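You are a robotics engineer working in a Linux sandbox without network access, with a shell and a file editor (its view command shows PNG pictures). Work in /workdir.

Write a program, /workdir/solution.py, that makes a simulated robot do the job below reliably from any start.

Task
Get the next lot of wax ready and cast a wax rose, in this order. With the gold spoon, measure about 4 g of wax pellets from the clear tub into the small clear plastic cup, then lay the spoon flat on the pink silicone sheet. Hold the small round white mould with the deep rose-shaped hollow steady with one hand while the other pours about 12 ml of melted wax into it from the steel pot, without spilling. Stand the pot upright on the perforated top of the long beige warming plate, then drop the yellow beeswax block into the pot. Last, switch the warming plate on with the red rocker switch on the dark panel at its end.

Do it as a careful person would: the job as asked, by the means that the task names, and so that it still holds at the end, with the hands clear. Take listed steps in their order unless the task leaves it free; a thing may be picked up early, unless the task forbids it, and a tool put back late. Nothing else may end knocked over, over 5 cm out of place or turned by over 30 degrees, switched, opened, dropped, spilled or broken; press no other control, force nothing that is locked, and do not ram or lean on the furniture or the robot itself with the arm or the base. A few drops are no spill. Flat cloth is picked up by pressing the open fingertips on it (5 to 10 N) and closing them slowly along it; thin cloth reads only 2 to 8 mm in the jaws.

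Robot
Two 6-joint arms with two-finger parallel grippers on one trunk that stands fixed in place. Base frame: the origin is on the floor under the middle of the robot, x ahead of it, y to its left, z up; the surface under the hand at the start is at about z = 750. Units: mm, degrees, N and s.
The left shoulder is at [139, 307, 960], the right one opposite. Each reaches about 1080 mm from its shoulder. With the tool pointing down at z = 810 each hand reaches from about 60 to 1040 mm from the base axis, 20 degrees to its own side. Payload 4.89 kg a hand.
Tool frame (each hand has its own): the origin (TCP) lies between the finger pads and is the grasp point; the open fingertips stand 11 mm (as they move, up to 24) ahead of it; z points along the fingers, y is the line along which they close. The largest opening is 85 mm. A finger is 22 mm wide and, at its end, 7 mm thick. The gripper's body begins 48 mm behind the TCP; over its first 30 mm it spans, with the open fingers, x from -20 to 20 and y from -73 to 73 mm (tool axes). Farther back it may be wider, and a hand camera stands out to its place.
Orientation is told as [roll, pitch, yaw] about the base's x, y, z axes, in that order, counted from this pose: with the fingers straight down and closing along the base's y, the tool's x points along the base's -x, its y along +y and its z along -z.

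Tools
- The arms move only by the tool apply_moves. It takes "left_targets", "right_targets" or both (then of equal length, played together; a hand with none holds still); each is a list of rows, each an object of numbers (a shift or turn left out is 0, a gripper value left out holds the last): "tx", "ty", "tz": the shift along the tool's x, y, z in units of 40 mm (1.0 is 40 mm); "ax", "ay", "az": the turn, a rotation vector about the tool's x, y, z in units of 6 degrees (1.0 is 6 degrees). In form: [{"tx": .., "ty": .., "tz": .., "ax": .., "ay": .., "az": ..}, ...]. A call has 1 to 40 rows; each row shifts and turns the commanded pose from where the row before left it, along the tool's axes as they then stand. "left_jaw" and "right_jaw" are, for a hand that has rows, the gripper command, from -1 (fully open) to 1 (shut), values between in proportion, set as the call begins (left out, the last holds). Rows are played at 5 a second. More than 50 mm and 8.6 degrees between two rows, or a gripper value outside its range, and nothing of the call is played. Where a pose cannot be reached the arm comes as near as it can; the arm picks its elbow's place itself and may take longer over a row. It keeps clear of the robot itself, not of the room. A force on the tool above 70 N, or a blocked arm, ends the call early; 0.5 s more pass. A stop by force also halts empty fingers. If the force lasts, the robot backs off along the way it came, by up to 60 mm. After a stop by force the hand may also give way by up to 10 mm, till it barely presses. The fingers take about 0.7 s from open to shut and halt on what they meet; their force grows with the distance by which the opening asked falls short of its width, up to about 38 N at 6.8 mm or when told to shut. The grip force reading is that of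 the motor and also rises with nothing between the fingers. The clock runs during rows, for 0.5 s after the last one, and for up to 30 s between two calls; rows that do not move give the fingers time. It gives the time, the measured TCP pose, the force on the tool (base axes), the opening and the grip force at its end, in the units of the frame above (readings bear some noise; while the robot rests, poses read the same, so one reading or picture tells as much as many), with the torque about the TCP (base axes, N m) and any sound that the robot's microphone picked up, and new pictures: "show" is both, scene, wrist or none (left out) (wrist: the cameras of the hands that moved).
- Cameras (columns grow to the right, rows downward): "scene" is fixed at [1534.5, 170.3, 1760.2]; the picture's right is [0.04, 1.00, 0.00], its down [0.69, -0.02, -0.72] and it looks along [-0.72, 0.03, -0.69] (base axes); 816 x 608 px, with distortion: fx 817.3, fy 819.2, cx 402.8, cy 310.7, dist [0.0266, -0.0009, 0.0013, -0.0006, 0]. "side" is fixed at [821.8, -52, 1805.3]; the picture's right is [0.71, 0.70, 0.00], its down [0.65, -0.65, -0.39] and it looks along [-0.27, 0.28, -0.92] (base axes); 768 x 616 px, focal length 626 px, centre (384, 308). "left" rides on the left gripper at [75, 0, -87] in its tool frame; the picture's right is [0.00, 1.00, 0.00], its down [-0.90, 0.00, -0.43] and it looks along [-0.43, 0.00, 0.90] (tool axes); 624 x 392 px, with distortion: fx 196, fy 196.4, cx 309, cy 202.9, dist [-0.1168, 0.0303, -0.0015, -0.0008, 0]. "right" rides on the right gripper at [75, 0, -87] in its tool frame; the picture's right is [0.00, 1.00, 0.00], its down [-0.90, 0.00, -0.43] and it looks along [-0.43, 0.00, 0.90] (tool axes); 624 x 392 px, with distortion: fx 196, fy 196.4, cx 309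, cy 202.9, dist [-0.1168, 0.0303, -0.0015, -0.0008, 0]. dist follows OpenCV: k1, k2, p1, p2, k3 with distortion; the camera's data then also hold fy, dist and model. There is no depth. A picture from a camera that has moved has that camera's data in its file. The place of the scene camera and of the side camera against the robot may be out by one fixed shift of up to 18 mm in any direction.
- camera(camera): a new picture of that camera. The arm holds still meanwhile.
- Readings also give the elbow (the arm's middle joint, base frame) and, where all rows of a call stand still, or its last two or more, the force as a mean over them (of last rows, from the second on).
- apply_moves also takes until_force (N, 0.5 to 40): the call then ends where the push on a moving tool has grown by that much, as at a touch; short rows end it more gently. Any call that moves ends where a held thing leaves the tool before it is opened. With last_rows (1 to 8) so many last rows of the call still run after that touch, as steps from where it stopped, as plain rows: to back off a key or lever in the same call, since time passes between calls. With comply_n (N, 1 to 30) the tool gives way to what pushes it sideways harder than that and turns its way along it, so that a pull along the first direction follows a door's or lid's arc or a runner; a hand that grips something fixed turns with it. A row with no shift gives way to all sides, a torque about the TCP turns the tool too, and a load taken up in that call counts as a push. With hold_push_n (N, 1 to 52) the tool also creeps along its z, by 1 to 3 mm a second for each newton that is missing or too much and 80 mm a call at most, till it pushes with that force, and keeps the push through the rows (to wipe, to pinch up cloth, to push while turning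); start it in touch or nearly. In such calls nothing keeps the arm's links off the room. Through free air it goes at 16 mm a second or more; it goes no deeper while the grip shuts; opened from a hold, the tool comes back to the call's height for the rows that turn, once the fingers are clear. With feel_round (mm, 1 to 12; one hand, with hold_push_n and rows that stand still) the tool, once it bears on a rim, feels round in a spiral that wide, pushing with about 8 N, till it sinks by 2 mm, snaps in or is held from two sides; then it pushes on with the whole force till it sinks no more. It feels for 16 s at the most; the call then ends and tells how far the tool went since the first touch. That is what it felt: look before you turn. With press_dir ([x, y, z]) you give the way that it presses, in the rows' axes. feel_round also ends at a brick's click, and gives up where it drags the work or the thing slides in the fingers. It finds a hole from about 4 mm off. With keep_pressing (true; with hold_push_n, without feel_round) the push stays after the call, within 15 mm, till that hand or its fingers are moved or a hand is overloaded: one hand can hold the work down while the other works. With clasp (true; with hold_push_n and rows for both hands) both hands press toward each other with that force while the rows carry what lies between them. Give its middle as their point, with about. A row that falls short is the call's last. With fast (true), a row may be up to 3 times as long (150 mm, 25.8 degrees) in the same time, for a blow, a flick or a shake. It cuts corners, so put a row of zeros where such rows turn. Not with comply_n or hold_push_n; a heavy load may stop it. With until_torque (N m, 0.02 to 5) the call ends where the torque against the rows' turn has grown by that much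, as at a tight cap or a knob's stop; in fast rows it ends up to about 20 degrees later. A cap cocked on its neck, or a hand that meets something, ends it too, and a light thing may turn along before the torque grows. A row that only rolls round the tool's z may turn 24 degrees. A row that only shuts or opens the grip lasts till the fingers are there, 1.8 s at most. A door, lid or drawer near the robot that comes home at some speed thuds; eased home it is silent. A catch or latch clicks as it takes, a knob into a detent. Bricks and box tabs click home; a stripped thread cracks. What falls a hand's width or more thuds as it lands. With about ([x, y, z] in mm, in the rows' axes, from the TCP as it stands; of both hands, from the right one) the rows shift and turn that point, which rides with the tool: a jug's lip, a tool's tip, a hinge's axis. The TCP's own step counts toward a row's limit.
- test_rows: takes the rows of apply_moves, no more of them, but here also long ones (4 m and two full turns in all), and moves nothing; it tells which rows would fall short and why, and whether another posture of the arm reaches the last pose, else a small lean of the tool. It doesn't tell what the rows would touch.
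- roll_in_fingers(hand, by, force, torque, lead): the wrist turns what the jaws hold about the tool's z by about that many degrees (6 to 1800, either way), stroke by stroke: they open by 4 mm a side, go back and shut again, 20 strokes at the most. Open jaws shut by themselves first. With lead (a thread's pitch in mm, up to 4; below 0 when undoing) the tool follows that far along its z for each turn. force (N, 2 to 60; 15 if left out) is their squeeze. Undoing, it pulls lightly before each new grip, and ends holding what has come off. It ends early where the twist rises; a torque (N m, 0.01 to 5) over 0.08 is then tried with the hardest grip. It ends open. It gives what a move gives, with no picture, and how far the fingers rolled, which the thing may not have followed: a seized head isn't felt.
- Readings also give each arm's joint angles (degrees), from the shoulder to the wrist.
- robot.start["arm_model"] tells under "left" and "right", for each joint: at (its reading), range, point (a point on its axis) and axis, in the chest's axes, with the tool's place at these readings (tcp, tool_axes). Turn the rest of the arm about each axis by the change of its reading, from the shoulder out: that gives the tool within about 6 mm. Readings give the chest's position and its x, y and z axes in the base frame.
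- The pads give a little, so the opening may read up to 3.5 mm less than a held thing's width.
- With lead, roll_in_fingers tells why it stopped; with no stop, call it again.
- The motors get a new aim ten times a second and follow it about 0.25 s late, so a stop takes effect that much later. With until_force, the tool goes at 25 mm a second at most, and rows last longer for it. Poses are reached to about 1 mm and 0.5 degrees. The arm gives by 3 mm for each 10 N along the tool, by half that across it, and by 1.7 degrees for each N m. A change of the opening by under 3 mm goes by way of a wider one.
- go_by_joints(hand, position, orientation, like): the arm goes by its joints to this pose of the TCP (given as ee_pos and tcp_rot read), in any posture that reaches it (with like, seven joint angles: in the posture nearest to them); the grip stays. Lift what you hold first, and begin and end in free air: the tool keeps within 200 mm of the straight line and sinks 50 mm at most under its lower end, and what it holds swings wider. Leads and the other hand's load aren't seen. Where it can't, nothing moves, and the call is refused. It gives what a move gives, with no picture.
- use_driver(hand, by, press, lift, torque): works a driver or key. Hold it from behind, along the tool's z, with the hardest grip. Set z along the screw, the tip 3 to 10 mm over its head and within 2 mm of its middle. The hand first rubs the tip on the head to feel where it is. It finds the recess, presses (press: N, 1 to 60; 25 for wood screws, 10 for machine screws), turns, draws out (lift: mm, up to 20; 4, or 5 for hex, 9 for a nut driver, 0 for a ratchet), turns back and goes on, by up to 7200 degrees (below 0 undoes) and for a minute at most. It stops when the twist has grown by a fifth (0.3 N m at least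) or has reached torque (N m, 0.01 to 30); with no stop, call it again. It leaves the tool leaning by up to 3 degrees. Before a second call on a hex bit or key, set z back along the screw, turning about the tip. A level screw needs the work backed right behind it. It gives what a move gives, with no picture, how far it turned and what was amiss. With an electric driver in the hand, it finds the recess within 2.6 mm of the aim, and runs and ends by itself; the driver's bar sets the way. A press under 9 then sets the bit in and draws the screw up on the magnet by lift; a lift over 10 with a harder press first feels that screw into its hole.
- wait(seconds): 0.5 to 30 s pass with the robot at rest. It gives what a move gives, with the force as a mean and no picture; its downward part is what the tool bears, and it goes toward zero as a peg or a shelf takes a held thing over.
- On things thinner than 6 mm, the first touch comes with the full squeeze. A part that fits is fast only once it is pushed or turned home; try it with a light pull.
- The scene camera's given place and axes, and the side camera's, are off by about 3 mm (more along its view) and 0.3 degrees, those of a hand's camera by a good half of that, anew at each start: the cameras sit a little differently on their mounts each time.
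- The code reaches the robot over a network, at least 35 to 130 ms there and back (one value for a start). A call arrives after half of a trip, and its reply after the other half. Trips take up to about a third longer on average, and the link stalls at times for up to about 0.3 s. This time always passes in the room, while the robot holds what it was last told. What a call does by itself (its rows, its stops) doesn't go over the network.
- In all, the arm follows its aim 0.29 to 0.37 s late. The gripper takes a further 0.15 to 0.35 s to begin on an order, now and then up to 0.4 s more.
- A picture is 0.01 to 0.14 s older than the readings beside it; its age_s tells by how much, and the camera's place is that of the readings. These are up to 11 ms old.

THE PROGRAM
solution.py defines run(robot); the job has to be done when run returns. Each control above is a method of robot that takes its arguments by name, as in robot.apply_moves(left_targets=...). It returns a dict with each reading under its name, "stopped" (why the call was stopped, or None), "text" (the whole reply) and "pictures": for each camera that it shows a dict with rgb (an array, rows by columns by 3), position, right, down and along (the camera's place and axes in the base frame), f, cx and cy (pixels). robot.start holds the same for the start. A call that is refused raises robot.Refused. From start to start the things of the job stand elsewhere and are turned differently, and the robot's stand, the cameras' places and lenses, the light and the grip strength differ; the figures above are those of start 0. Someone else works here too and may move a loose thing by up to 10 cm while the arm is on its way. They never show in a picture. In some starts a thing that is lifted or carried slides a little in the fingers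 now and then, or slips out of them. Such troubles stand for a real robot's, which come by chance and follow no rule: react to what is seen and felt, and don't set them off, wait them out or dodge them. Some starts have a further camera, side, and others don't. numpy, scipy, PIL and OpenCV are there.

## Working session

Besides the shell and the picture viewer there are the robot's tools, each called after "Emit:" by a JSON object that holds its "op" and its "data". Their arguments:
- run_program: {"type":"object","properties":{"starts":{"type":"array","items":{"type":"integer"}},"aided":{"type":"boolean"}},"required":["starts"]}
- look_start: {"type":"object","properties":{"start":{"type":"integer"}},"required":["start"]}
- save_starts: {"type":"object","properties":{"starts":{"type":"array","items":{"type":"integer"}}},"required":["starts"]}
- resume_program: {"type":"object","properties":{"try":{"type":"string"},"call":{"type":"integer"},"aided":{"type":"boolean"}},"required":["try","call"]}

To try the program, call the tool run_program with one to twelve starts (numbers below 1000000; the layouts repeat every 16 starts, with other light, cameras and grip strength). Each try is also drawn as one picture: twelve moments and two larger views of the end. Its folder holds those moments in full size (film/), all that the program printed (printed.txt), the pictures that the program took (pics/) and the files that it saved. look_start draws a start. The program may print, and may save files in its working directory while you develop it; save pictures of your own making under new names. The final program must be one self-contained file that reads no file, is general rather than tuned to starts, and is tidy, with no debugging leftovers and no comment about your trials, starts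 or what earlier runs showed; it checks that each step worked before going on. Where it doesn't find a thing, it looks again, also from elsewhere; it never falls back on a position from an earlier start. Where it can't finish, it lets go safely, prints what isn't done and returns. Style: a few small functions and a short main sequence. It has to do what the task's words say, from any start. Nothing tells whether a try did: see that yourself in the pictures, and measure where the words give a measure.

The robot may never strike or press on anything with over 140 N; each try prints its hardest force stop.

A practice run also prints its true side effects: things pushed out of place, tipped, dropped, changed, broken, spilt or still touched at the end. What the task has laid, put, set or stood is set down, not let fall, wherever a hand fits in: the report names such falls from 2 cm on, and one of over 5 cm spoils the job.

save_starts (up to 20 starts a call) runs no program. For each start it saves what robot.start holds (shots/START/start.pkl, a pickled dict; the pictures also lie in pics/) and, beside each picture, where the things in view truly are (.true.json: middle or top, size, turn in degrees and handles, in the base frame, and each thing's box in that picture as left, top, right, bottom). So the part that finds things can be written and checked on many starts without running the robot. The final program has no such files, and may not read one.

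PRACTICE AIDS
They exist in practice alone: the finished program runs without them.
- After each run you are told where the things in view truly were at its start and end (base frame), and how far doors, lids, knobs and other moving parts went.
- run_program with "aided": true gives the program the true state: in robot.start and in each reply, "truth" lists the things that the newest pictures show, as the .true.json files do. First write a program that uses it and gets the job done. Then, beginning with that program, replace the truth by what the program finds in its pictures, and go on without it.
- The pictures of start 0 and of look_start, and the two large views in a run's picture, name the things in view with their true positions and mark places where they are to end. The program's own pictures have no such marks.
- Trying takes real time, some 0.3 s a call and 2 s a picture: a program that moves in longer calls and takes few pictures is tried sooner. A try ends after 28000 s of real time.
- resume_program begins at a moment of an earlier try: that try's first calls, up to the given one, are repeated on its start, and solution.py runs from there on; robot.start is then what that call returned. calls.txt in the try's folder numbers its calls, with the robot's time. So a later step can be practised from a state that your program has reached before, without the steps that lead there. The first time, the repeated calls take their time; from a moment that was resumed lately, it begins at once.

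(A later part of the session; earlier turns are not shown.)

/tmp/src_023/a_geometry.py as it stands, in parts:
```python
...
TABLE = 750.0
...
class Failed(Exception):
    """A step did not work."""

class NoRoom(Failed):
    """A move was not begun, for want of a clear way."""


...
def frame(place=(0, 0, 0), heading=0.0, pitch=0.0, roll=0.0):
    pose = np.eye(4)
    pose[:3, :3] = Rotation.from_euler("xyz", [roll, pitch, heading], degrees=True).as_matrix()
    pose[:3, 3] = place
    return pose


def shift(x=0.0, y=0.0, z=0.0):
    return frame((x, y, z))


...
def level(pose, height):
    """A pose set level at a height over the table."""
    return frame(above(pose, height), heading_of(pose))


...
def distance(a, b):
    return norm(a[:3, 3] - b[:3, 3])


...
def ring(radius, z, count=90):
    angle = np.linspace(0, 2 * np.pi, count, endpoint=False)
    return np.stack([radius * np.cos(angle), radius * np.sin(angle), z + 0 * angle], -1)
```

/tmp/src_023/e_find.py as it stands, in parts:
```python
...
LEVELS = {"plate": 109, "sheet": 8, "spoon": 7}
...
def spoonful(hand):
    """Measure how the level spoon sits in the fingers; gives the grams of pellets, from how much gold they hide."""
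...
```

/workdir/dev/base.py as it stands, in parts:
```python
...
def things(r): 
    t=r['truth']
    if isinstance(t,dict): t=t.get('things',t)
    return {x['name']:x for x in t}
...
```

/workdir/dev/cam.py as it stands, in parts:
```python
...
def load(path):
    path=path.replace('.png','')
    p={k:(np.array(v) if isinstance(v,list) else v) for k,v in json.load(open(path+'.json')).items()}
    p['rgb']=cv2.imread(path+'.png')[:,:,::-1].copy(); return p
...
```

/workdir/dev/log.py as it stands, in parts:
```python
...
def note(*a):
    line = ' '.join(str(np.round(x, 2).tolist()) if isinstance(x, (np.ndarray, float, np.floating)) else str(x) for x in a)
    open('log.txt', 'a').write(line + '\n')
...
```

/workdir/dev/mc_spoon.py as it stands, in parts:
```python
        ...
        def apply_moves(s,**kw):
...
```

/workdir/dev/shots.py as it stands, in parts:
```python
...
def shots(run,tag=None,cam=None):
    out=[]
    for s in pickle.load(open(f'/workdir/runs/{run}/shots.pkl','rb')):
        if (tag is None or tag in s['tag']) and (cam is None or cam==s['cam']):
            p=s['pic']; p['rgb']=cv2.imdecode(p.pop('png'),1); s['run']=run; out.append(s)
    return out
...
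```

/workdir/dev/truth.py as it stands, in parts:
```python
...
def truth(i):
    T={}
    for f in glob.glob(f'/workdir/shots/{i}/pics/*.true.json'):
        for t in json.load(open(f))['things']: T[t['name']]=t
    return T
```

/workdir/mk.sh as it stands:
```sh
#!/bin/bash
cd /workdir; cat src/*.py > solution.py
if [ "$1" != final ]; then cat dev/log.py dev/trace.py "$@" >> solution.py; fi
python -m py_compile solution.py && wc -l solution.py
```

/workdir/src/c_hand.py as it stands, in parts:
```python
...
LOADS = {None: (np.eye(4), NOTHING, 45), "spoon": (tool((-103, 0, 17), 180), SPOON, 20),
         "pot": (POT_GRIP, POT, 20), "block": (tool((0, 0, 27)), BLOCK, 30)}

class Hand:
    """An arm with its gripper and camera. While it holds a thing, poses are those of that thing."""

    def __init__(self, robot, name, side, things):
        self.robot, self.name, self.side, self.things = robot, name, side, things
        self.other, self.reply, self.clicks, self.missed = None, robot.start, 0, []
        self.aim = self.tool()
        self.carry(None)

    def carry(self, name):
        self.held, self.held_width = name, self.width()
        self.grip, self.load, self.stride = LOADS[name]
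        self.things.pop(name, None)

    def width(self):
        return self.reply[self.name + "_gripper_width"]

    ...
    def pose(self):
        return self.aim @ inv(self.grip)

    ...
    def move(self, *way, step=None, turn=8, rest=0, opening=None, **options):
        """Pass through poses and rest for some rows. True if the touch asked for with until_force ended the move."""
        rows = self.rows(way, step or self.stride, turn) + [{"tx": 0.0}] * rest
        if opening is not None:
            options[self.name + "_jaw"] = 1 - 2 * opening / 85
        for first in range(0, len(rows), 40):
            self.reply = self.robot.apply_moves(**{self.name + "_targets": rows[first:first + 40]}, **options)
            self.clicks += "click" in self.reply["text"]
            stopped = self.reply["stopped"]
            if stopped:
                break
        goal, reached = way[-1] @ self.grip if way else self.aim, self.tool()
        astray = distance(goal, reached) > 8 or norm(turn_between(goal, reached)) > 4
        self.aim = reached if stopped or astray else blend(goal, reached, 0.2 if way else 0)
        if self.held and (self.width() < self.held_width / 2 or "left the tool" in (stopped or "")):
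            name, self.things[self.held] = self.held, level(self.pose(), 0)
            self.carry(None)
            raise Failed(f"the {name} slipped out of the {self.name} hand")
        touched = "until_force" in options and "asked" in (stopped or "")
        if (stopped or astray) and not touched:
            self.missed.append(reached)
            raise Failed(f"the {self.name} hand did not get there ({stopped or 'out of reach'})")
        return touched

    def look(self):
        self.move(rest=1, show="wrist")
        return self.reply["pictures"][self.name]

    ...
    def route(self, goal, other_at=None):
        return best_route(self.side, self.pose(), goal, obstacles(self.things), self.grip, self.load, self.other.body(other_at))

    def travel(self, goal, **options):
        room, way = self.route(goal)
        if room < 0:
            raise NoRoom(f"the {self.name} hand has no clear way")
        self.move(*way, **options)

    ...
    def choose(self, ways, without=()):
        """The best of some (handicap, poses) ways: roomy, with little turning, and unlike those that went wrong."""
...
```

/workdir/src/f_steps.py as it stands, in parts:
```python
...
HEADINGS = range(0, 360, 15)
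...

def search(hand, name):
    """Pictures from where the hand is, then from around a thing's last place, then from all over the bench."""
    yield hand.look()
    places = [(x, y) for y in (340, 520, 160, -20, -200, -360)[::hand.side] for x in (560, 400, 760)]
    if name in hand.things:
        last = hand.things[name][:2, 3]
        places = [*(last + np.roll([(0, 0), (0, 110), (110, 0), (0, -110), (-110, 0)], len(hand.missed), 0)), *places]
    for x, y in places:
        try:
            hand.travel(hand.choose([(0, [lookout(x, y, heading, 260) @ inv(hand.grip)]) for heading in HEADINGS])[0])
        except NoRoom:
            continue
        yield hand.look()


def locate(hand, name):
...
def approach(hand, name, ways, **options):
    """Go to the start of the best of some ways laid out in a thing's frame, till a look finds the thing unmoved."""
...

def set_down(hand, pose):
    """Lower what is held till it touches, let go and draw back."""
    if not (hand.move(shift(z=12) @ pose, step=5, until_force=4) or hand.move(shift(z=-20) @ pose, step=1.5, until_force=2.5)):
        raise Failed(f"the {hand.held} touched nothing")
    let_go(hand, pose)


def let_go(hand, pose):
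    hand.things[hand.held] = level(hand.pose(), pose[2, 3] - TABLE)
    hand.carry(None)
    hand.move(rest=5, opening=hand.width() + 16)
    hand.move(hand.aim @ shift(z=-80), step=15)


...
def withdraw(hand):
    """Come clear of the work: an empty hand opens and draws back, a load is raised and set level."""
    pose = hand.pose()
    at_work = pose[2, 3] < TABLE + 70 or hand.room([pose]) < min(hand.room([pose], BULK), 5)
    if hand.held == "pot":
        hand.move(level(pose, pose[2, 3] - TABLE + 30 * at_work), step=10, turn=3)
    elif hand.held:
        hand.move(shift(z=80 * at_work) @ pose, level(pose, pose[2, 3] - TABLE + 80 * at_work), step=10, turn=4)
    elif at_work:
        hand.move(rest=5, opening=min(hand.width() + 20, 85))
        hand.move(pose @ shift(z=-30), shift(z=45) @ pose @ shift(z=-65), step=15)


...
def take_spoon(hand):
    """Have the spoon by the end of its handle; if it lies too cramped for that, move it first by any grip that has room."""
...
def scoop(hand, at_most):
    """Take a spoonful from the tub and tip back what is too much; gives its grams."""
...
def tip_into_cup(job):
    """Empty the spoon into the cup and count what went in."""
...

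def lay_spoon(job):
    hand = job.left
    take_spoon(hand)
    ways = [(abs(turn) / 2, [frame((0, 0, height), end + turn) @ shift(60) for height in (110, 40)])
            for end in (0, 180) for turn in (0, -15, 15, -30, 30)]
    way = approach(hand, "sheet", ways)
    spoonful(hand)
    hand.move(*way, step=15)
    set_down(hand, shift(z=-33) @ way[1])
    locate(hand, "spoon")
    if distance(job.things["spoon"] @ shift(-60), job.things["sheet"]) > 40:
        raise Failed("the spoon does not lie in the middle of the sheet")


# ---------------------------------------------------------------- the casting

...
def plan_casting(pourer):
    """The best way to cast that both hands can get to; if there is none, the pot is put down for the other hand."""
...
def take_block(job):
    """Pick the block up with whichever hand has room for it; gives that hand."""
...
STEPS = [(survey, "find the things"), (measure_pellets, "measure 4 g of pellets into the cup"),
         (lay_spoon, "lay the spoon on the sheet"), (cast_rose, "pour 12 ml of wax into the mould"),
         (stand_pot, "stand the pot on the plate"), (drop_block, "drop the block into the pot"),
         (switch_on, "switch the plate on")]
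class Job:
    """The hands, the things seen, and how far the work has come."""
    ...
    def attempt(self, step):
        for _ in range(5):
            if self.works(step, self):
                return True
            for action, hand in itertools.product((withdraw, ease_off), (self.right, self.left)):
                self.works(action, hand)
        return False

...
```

View /tmp/v.png

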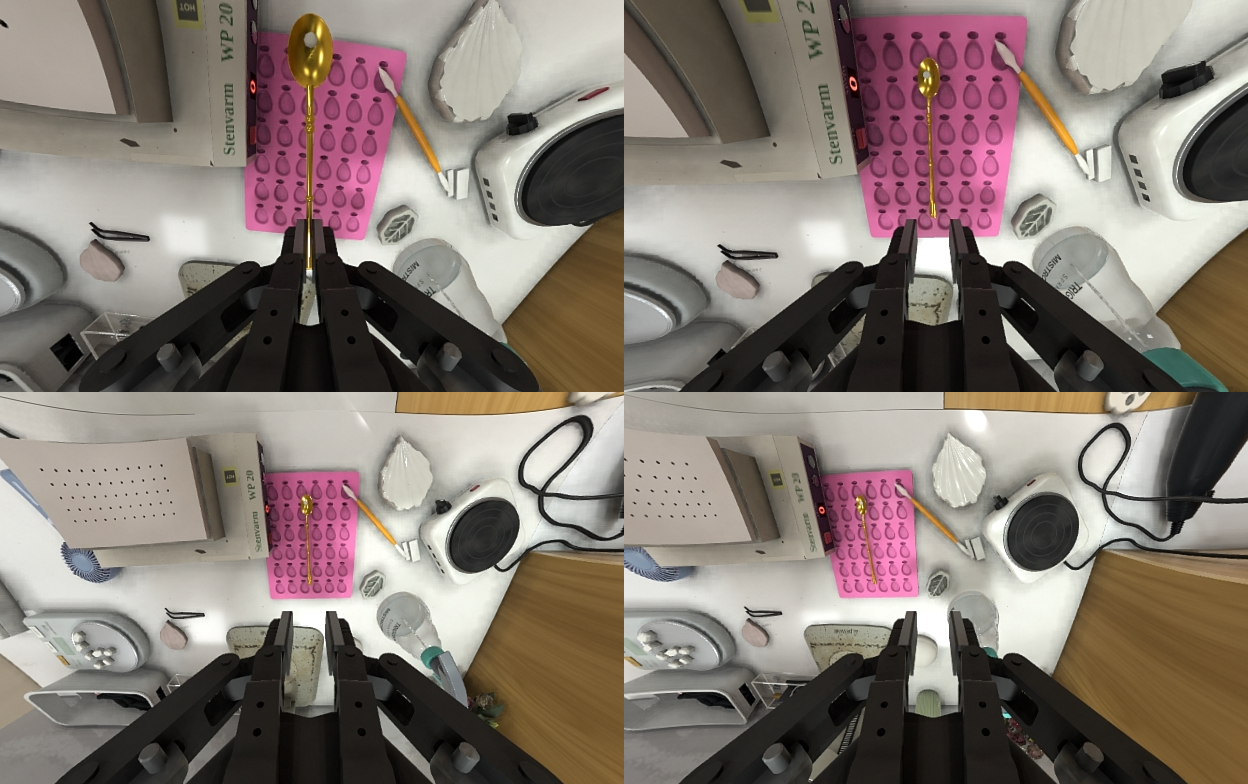

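```bash
cd /workdir; cat > dev/exp8.py <<'E'

def real_run(robot):
    job = Job(robot); hand = job.left
    for k in range(9):
        hand.move(*([shift(z=-1.3) @ hand.pose()] if k else []), step=1.5, rest=1, show='wrist')
        t=PROXY.truth.get('gold wax spoon')
        print(k, hand.reply['left_ee_pos'], hand.reply['left_wrist_force'], hand.width(), t and (t['centre'],t['yaw'],t['tilt'],t['foot_top_z']))
E
./mk.sh dev/exp8.py; python - <<'E'
from dev.D import *
import glob
S=pickle.load(open('runs/025_start226/shots.pkl','rb'))
sel=[s for s in S if s['n'] in (109,113)]
cv2.imwrite('/tmp/v.png',np.hstack([cv2.imdecode(s['pic']['png'],1)[:,:,::-1] for s in sel]))
for r in sorted(glob.glob('runs/02[045]_start*'))+['runs/013_start42','runs/015_start57']:
    S=pickle.load(open(r+'/shots.pkl','rb'))
    f=lambda key:[s['truth']['gold wax spoon']['tilt'] for s in S if key in s['tag'] and 'gold wax spoon' in s['truth']]
    print(r[5:],'before pick',f('pick_up/approach')[:3] if '013' in r or '015' in r else '','held',f('take_spoon/spoonful'),'laid',f('lay_spoon/locate'))
E
```

```text
1177 solution.py
020_start53 before pick  held [2, 1] laid [2]
020_start55 before pick  held [2, 2] laid [2]
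020_start64 before pick  held [2, 5] laid [2]
020_start65 before pick  held [3, 4] laid [2]
020_start66 before pick  held [2, 2] laid [2]
020_start68 before pick  held [3, 5] laid [2]
020_start70 before pick  held [2, 3] laid [2]
020_start72 before pick  held [3, 2] laid [2]
020_start74 before pick  held [2, 2] laid [2]
020_start76 before pick  held [2, 4] laid [2]
020_start77 before pick  held [2, 3] laid [2]
020_start79 before pick  held [2, 7] laid [2]
024_start205 before pick  held [2, 2] laid [2]
024_start212 before pick  held [3] laid []
024_start213 before pick  held [2] laid []
024_start214 before pick  held [3] laid []
024_start215 before pick  held [2] laid []
024_start216 before pick  held [2] laid []
024_start217 before pick  held [2] laid []
024_start218 before pick  held [] laid []
024_start219 before pick  held [2] laid []
025_start220 before pick  held [2, 7] laid [2]
025_start221 before pick  held [2, 3] laid [2]
025_start222 before pick  held [3, 5] laid [2]
025_start223 before pick  held [2, 1] laid [2]
025_start224 before pick  held [2, 6] laid []
025_start225 before pick  held [2, 4] laid [2]
025_start226 before pick  held [2, 4] laid [2]
025_start227 before pick  held [3, 4] laid [2]
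013_start42 before pick [2, 2, 2] held [2, 7] laid [2]
015_start57 before pick [2, 2, 2] held [2, 2, 2] laid [2]
```

View /tmp/v.png

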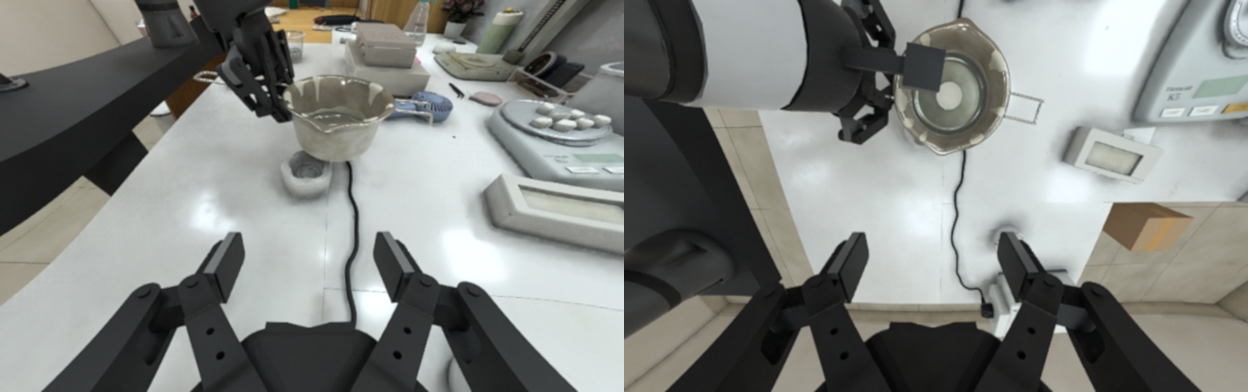

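Emit:
{"op": "resume_program", "data": {"try": "025_start224", "call": 120, "aided": true}}

```text
start 224: the program ran to its end; ended at 347 s after 9 calls; force stops 0; side effects: gold spoon is still touched; picture: runs/026_start224/film.png
truly, at the start (base frame, mm): gold wax spoon middle [354.0, 311.0, 753.0], turned 86.0 degrees; tub of wax pellets middle [455.0, 546.0, 785.0], turned 37.0 degrees; small weighing cup middle [530.0, 136.0, 773.0], turned -88.0 degrees; pink silicone mould sheet middle [850.0, 475.0, 754.0], turned -89.0 degrees; steel melting pot middle [500.0, -90.0, 788.0], turned -90.0 degrees; white rose mould middle [623.0, -62.0, 768.0], turned 1.0 degrees; warming plate top top [777.0, 247.0, 859.0], turned -90.0 degrees; yellow beeswax block middle [490.0, 302.0, 758.0], turned 68.0 degrees; red warming plate switch middle [837.0, 412.0, 781.0], turned to -10.0 degrees (shut -10.0, open 10.0)
truly, at the end (base frame, mm): gold wax spoon middle [849.0, 475.0, 761.0], turned 1.0 degrees; tub of wax pellets middle [455.0, 551.0, 785.0], turned 32.0 degrees; small weighing cup middle [530.0, 136.0, 773.0], turned -88.0 degrees; pink silicone mould sheet middle [850.0, 475.0, 754.0], turned -89.0 degrees; steel melting pot middle [500.0, -90.0, 788.0], turned -90.0 degrees; white rose mould middle [623.0, -62.0, 768.0], turned 1.0 degrees; warming plate top top [777.0, 247.0, 859.0], turned -90.0 degrees; yellow beeswax block middle [490.0, 302.0, 758.0], turned 68.0 degrees; red warming plate switch middle [837.0, 412.0, 781.0], turned to -10.0 degrees (shut -10.0, open 10.0); small grey leaf mould middle [929.0, 593.0, 759.0], turned -28.0 degrees; orange modelling tool middle [817.0, 588.0, 760.0], turned -132.0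 degrees; white wax offcut middle [864.0, 650.0, 753.0], turned -66.0 degrees; white wax offcut middle [862.0, 664.0, 754.0], turned -68.0 degrees; white wax petal middle [741.0, 621.0, 771.0], turned -73.0 degrees; white petal veiner middle [741.0, 621.0, 760.0], turned -73.0 degrees; clear spray bottle middle [992.0, 662.0, 823.0], turned 29.0 degrees
truly, parts that move: red warming plate switch turns from -10 (shut) to 10 (open) degrees: -10 at the start, -10 to -10 on the way, -10 at the end; fan button slides from 0 (shut) to 2 (open) mm: -0 at the start, -0 to -0 on the way, -0 at the end; dial turns from 0 (shut) to 355 (open) degrees: 0 at the start, 0 to 0 on the way, 0 at the end; ring clamp screw turns from 0 (shut) to 360 (open) degrees: 0 at the start, 0 to 0 on the way, 0 at the end; microscope carriage slides from 0 (shut) to 85 (open) mm: 0.1 at the start, 0.1 to 0.1 on the way, 0.1 at the end; sprung tweezer leaf turns from 0 (shut) to 6 (open) degrees: -0 at the start, -0 to -0 on the way, -0 at the end; hot plate knob turns from 0 (shut) to 240 (open) degrees: 0 at the start, 0 to 0 on the way, 0 at the end; fan rotor turns from 0 (shut) to 360 (open) degrees: 0 at the start, 0 to 0 on the way, 0 at the end
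0 [891.6, 475.3, 793.8] [-0.1, -0.4, -0.5] 4.5 ([848.0, 475.0, 772.0], 1.0, 6, [760.0, 785.0])
1 [892.3, 475.7, 792.7] [0.0, 0.1, 0.2] 4.5 ([849.0, 475.0, 771.0], 1.0, 6, [759.0, 784.0])
2 [892.4, 475.8, 791.6] [-0.6, -1.2, -0.1] 4.5 ([849.0, 475.0, 770.0], 1.0, 6, [758.0, 782.0])
3 [892.8, 475.2, 789.5] [0.3, 1.2, -0.2] 4.5 ([849.0, 474.0, 768.0], 1.0, 6, [756.0, 780.0])
4 [892.6, 475.1, 788.4] [-0.6, -0.5, 0.1] 4.5 ([849.0, 474.0, 767.0], 1.0, 6, [755.0, 779.0])
5 [892.7, 474.7, 787.3] [-1.0, -0.5, -0.7] 4.5 ([849.0, 474.0, 766.0], 1.0, 6, [754.0, 778.0])
6 [892.4, 475.7, 786.1] [0.0, 0.2, -0.3] 4.5 ([849.0, 475.0, 765.0], 1.0, 6, [753.0, 777.0])
7 [892.2, 475.8, 785.4] [0.2, -0.1, 1.9] 4.5 ([849.0, 475.0, 763.0], 1.0, 5, [752.0, 774.0])
8 [892.6, 476.2, 787.0] [-0.8, 0.0, 7.0] 0.1 ([849.0, 475.0, 761.0], 1.0, 3, [752.0, 769.0])
```

```bash
cd /workdir; python - <<'E'
def sub(p,a,b):
    s=open(p).read(); assert s.count(a)==1,(p,a,s.count(a)); open(p,'w').write(s.replace(a,b))
p='src/c_hand.py'
sub(p,'''name, self.things[self.held] = self.held, level(self.pose(), 0)''','''name, self.things[self.held] = self.held, resting(self.things, self.held, self.pose())''')
sub(p,'''class Hand:
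''','''def resting(things, name, pose):
    """Where a thing that is let go at a pose comes to rest: on the plate, on the sheet or on the table."""
    for support, halves in (("plate", (50, 94)), ("sheet", (108, 79))):
        if (abs(pose[:2, 3] - things[support][:2, 3]) < halves).all():
            return level(pose, things[support][2, 3] - TABLE + LEVELS.get(name, 0))
    return level(pose, LEVELS.get(name, 0))


class Hand:
''')
p='src/f_steps.py'
sub(p,'''def search(hand, name):
''','''def make_way(hand, place):
    """Carry a load away from a place that it may hide."""
    if hand.held and distance(hand.pose(), place) < 230:
        spots = [shift(*offset) @ level(hand.pose(), 75) for radius in (130, 220) for offset in ring(radius, 0, 12)]
        ways = [(max(260 - distance(spot, place), 0) + distance(spot, hand.pose()) / 20, [spot]) for spot in spots]
        with suppress(NoRoom):
            hand.travel(hand.choose(ways)[0], step=12)


def search(hand, name):
''')
sub(p,'''    if name in hand.things:
        last =''','''    if name in hand.things:
        make_way(hand.other, hand.things[name])
        last =''')
sub(p,'''        hand.move(rest=5, opening=min(hand.width() + 20, 85))
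''','''        if hand.width() > 1.5:
            hand.move(rest=5, opening=min(hand.width() + 20, 85))
''')
sub(p,'''"""Come clear of the work: an empty hand opens and draws back, a load is raised and set level."""''',
 '''"""Come clear of the work: a load is raised and set level; an empty hand draws back, opening first unless it is shut."""''')
sub(p,'''def lay_spoon(job):
    hand = job.left
    take_spoon(hand)
    ways = [(abs(turn) / 2, [frame((0, 0, height), end + turn) @ shift(60) for height in (110, 40)])
            for end in (0, 180) for turn in (0, -15, 15, -30, 30)]
    way = approach(hand, "sheet", ways)
    spoonful(hand)
    hand.move(*way, step=15)
    set_down(hand, shift(z=-33) @ way[1])
    locate(hand, "spoon")
    if distance(job.things["spoon"] @ shift(-60), job.things["sheet"]) > 40:
''','''def spoon_on_sheet(things):
    return "spoon" in things and distance(things["spoon"] @ shift(-60), things["sheet"]) < 40


def lay_spoon(job):
    hand = job.left
    if not spoon_on_sheet(job.things):
        take_spoon(hand)
        ways = [(abs(turn) / 2, [frame((0, 0, height), end + turn) @ shift(60) for height in (110, 40)])
                for end in (0, 180) for turn in (0, -15, 15, -30, 30)]
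        way = approach(hand, "sheet", ways)
        spoonful(hand)
        hand.move(*way, step=15)
        set_down(hand, shift(z=-33) @ way[1])
    locate(hand, "spoon")
    if not spoon_on_sheet(job.things):
''')
E
sed -n '/^def take_block/,/^def switch_on/p' src/f_steps.py; grep -h "drop_block/locate\|find_close block" runs/02[045]*/log.txt | grep ">>" | awk '$6+0>800' | head -5
```

```text
def take_block(job):
    """Pick the block up with whichever hand has room for it; gives that hand."""
    for hand in (job.holding("block") or job.left, job.right):
        with suppress(NoRoom):
            pick_up(hand, "block", [(abs(lean), 0, turn, lean) for turn in (0, 180) for lean in (0, -10, 10, -20, 20)], 90, 50, (24, 35), 45)
            return hand
    raise NoRoom("neither hand has room at the block")


def drop_block(job):
    hand = take_block(job)
    way = approach(hand, "pot", [(0, [frame(heading=heading) @ shift(*place) for place in ((50, 0, 110), (0, 0, 85), (0, 0, 20))])
                                 for heading in HEADINGS])
    hand.move(*way[1:], step=15)
    let_go(hand, shift(z=-17) @ way[2])
    hand.move(way[0] @ LOADS["block"][0])
    locate(hand, "block")


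def switch_on(job):
>> find_close block [777.29, 234.03, 862.0] 53 moved 4.0 err [1.29, 3.03]
>> find_close block [779.74, 284.98, 862.0] 65 moved 1.0 err [-0.26, 0.98]
>> find_close block [774.58, 250.2, 862.0] 75 moved 2.0 err [0.58, -0.8]
>> find_close block [771.72, 254.88, 862.0] 90 moved 3.0 err [-0.28, -1.12]
>> find_close block [728.97, 252.11, 862.0] 15 moved 4.0 err [-1.03, -0.89]
```

```bash
cd /workdir; python - <<'E'
def sub(p,a,b):
    s=open(p).read(); assert s.count(a)==1,(p,a,s.count(a)); open(p,'w').write(s.replace(a,b))
sub('src/a_geometry.py','''class NoRoom(Failed):''','''class Slipped(Failed):
    """A held thing left the fingers."""


class NoRoom(Failed):''')
sub('src/c_hand.py','''raise Failed(f"the {name} slipped out''','''raise Slipped(f"the {name} slipped out''')
p='src/f_steps.py'
s=open(p).read()
a=s.index('def spoon_on_sheet'); b=s.index('# ---------------------------------------------------------------- the casting')
s=s[:a]+'''def lay_spoon(job):
    hand = job.left
    take_spoon(hand)
    ways = [(abs(turn) / 2, [frame((0, 0, height), end + turn) @ shift(60) for height in (110, 40)])
            for end in (0, 180) for turn in (0, -15, 15, -30, 30)]
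    way = approach(hand, "sheet", ways)
    spoonful(hand)
    hand.move(*way, step=15)
    set_down(hand, shift(z=-33) @ way[1])
    locate(hand, "spoon")
    if distance(job.things["spoon"] @ shift(-60), job.things["sheet"]) > 40:
        raise Failed("the spoon does not lie in the middle of the sheet")


'''+s[b:]
a=s.index('def set_down'); b=s.index('def let_go')
s=s[:a]+'''def set_down(hand, pose):
    """Lower what is held till it touches, let go and draw back. What the touch pushes out of the fingers is down as well."""
    touched = hand.move(shift(z=12) @ pose, step=5, until_force=4)
    try:
        if not (touched or hand.move(shift(z=-20) @ pose, step=1.5, until_force=2.5)):
            raise Failed(f"the {hand.held} touched nothing")
    except Slipped:
        withdraw(hand)
    else:
        let_go(hand, pose)


'''+s[b:]
a=s.index('def drop_block'); b=s.index('def switch_on')
s=s[:a]+'''def block_in_pot(things):
    return "block" in things and distance(things["block"], things["pot"]) < 45


def drop_block(job):
    if not block_in_pot(job.things):
        hand = take_block(job)
        stages = ((50, 0, 110), (0, 0, 85), (0, 0, 20))
        way = approach(hand, "pot", [(0, [frame(heading=heading) @ shift(*place) for place in stages]) for heading in HEADINGS])
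        hand.move(*way[1:], step=15)
        let_go(hand, shift(z=-17) @ way[2])
        hand.move(way[0] @ LOADS["block"][0])
    locate(min((job.left, job.right), key=lambda hand: distance(hand.aim, job.things["pot"])), "block")
    if not block_in_pot(job.things):
        raise Failed("the block is not in the pot")


'''+s[b:]
open(p,'w').write(s)
E
cat > dev/exp8.py <<'E'

def real_run(robot):
    job = Job(robot); hand = job.left
    job.things.update(plate=frame((777,247,859)),sheet=frame((848.3,474.3,758),1),tub=frame((455,551,750)),cup=frame((530,136,750)),block=frame((490,302,750),68),
                      pot=frame((500,-49,750),-90),mould=frame((623,-62,750)))
    hand.carry('spoon'); hand.grip=inv(frame((0,0,-3.7),0,2.06))@LOADS['spoon'][0]
    def say(w):
        hand.look(); t=PROXY.truth.get('gold wax spoon'); print(w,hand.held,hand.width(),t and (t['centre'],t['yaw'],t['tilt']))
    set_down(hand, level(hand.pose(),15)); say('down')
    locate(hand,'spoon'); print(job.things['spoon'][:3,3], job.things['sheet'][:3,3])
    job.attempt(lay_spoon); say('relaid')
E
./mk.sh dev/exp8.py
```

```text
1216 solution.py
```

Emit:
{"op": "resume_program", "data": {"try": "025_start224", "call": 120, "aided": true}}

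```text
start 224: the program ran to its end; ended at 342 s after 3 calls; force stops 0; side effects: none; picture: runs/027_start224/film.png
truly, at the start (base frame, mm): gold wax spoon middle [354.0, 311.0, 753.0], turned 86.0 degrees; tub of wax pellets middle [455.0, 546.0, 785.0], turned 37.0 degrees; small weighing cup middle [530.0, 136.0, 773.0], turned -88.0 degrees; pink silicone mould sheet middle [850.0, 475.0, 754.0], turned -89.0 degrees; steel melting pot middle [500.0, -90.0, 788.0], turned -90.0 degrees; white rose mould middle [623.0, -62.0, 768.0], turned 1.0 degrees; warming plate top top [777.0, 247.0, 859.0], turned -90.0 degrees; yellow beeswax block middle [490.0, 302.0, 758.0], turned 68.0 degrees; red warming plate switch middle [837.0, 412.0, 781.0], turned to -10.0 degrees (shut -10.0, open 10.0)
truly, at the end (base frame, mm): gold wax spoon middle [849.0, 475.0, 761.0], turned 1.0 degrees; tub of wax pellets middle [455.0, 551.0, 785.0], turned 32.0 degrees; small weighing cup middle [530.0, 136.0, 773.0], turned -88.0 degrees; pink silicone mould sheet middle [850.0, 475.0, 754.0], turned -89.0 degrees; steel melting pot middle [500.0, -90.0, 788.0], turned -90.0 degrees; white rose mould middle [623.0, -62.0, 768.0], turned 1.0 degrees; warming plate top top [777.0, 247.0, 859.0], turned -90.0 degrees; yellow beeswax block middle [490.0, 302.0, 758.0], turned 68.0 degrees; red warming plate switch middle [837.0, 412.0, 781.0], turned to -10.0 degrees (shut -10.0, open 10.0); small grey leaf mould middle [929.0, 593.0, 759.0], turned -28.0 degrees; orange modelling tool middle [817.0, 588.0, 760.0], turned -132.0 degrees; warming plate plus key middle [752.0, 408.0, 781.0], slid to -0.0 (shut 0.0, open 2.0); white wax offcut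 middle [864.0, 650.0, 753.0], turned -66.0 degrees; white wax offcut middle [862.0, 664.0, 754.0], turned -68.0 degrees; white wax petal middle [741.0, 621.0, 771.0], turned -73.0 degrees; white petal veiner middle [741.0, 621.0, 760.0], turned -73.0 degrees
truly, parts that move: red warming plate switch turns from -10 (shut) to 10 (open) degrees: -10 at the start, -10 to -10 on the way, -10 at the end; warming plate plus key slides from 0 (shut) to 2 (open) mm: -0 at the start, -0 to -0 on the way, -0 at the end
EXC Failed('the left hand did not get there (stopped in row 3 (left hand): the held thing left the tool; the commanded pose is now the measured one)')
```

```bash
cd /workdir; python - <<'E'
def sub(p,a,b):
    s=open(p).read(); assert s.count(a)==1,(p,a,s.count(a)); open(p,'w').write(s.replace(a,b))
p='src/c_hand.py'
sub(p,'''            stopped = self.reply["stopped"]
''','''            stopped = self.reply["stopped"] or ""
''')
sub(p,'''"left the tool" in (stopped or "")):''','''"left the tool" in stopped):''')
sub(p,'''        touched = "until_force" in options and "asked" in (stopped or "")
''','''        if "left the tool" in stopped:
            return self.move(*way, step=step, turn=turn, rest=rest, **options)
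        touched = "until_force" in options and "asked" in stopped
''')
E
./mk.sh dev/exp8.py
```

```text
1218 solution.py
```

Emit:
{"op": "resume_program", "data": {"try": "025_start224", "call": 120, "aided": true}}

```text
start 224: the program ran to its end; ended at 378 s after 24 calls; force stops 0; side effects: none; picture: runs/028_start224/film.png
truly, at the start (base frame, mm): gold wax spoon middle [354.0, 311.0, 753.0], turned 86.0 degrees; tub of wax pellets middle [455.0, 546.0, 785.0], turned 37.0 degrees; small weighing cup middle [530.0, 136.0, 773.0], turned -88.0 degrees; pink silicone mould sheet middle [850.0, 475.0, 754.0], turned -89.0 degrees; steel melting pot middle [500.0, -90.0, 788.0], turned -90.0 degrees; white rose mould middle [623.0, -62.0, 768.0], turned 1.0 degrees; warming plate top top [777.0, 247.0, 859.0], turned -90.0 degrees; yellow beeswax block middle [490.0, 302.0, 758.0], turned 68.0 degrees; red warming plate switch middle [837.0, 412.0, 781.0], turned to -10.0 degrees (shut -10.0, open 10.0)
truly, at the end (base frame, mm): gold wax spoon middle [848.0, 475.0, 761.0], turned 0.0 degrees; tub of wax pellets middle [455.0, 551.0, 785.0], turned 32.0 degrees; small weighing cup middle [530.0, 136.0, 773.0], turned -88.0 degrees; pink silicone mould sheet middle [850.0, 475.0, 754.0], turned -89.0 degrees; steel melting pot middle [500.0, -90.0, 788.0], turned -90.0 degrees; white rose mould middle [623.0, -62.0, 768.0], turned 1.0 degrees; warming plate top top [777.0, 247.0, 859.0], turned -90.0 degrees; yellow beeswax block middle [490.0, 302.0, 758.0], turned 68.0 degrees; red warming plate switch middle [837.0, 412.0, 781.0], turned to -10.0 degrees (shut -10.0, open 10.0); small grey leaf mould middle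 [929.0, 593.0, 759.0], turned -28.0 degrees; orange modelling tool middle [817.0, 588.0, 760.0], turned -133.0 degrees; warming plate plus key middle [752.0, 408.0, 781.0], slid to -0.0 (shut 0.0, open 2.0); white wax offcut middle [864.0, 650.0, 753.0], turned -66.0 degrees; white wax offcut middle [862.0, 664.0, 754.0], turned -68.0 degrees; clear spray bottle middle [992.0, 662.0, 823.0], turned 29.0 degrees; grey spray head middle [990.0, 661.0, 857.0], turned 29.0 degrees
truly, parts that move: red warming plate switch turns from -10 (shut) to 10 (open) degrees: -10 at the start, -10 to -10 on the way, -10 at the end; warming plate plus key slides from 0 (shut) to 2 (open) mm: -0 at the start, -0 to -0 on the way, -0 at the end; warming plate minus key slides from 0 (shut) to 2 (open) mm: -0 at the start, -0 to -0 on the way, -0 at the end
down None 0.0 ([849.0, 475.0, 761.0], 1.0, 2)
[788.61766527 472.87769613 765.        ] [848.3 474.3 758. ]
relaid None 20.0 ([848.0, 475.0, 761.0], 0.0, 2)
```

```bash
cd /workdir; cat > dev/exp9.py <<'E'

MODE={226:'mould',228:'mould',229:'mould',230:'block0',231:'block1',232:'block2',233:'spoon1',234:'spoon2',235:'pot'}
STATE={}
_hold,_travel,_run=hold_mould,Hand.travel,real_run
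def hold_mould(holder,pourer):
    if not STATE.get('m'):
        STATE['m']=1
        if START==226: d=(9.3,-85.9,0)
        else: az=plan_casting(pourer)[0]; d=(frame(heading=az)@(95,0,0,0))[:3]
        holder.things['mould']=shift(*d)@holder.things['mould']; note('>> CORRUPT',np.array(d))
    return _hold(holder,pourer)
def travel(self,goal,**o):
    m=MODE[START]
    if self.held and m.startswith(self.held) and not STATE.get('s'):
        STATE['s']=1; way=self.route(goal)[1]; n={'0':0,'1':2,'2':3,'t':1}[m[-1]]
        if n: self.move(*way[:n])
        note('>> DROP',self.pose()[:3,3])
        k=self.name; self.robot.apply_moves(**{k+'_targets':[{'tx':0.}]*4,k+'_jaw':1-2*(self.width()+(32 if m=='pot' else 8))/85})
        self.move(rest=6,opening=0)
    _travel(self,goal,**o)
Hand.travel=travel
def one_scoop(job):
    take_spoon(job.left); print('took',scoop(job.left,4)); tip_into_cup(job)
def real_run(robot):
    m=MODE[START]; print(m)
    STEPS[1:]=[(cast_rose,'cast')] if m=='mould' else [(one_scoop,'scoop'),(lay_spoon,'lay')] if m[0]=='s' else [(stand_pot,'stand'),(drop_block,'drop')]
    _run(robot)
E
./mk.sh dev/exp9.py
```

```text
1234 solution.py
```

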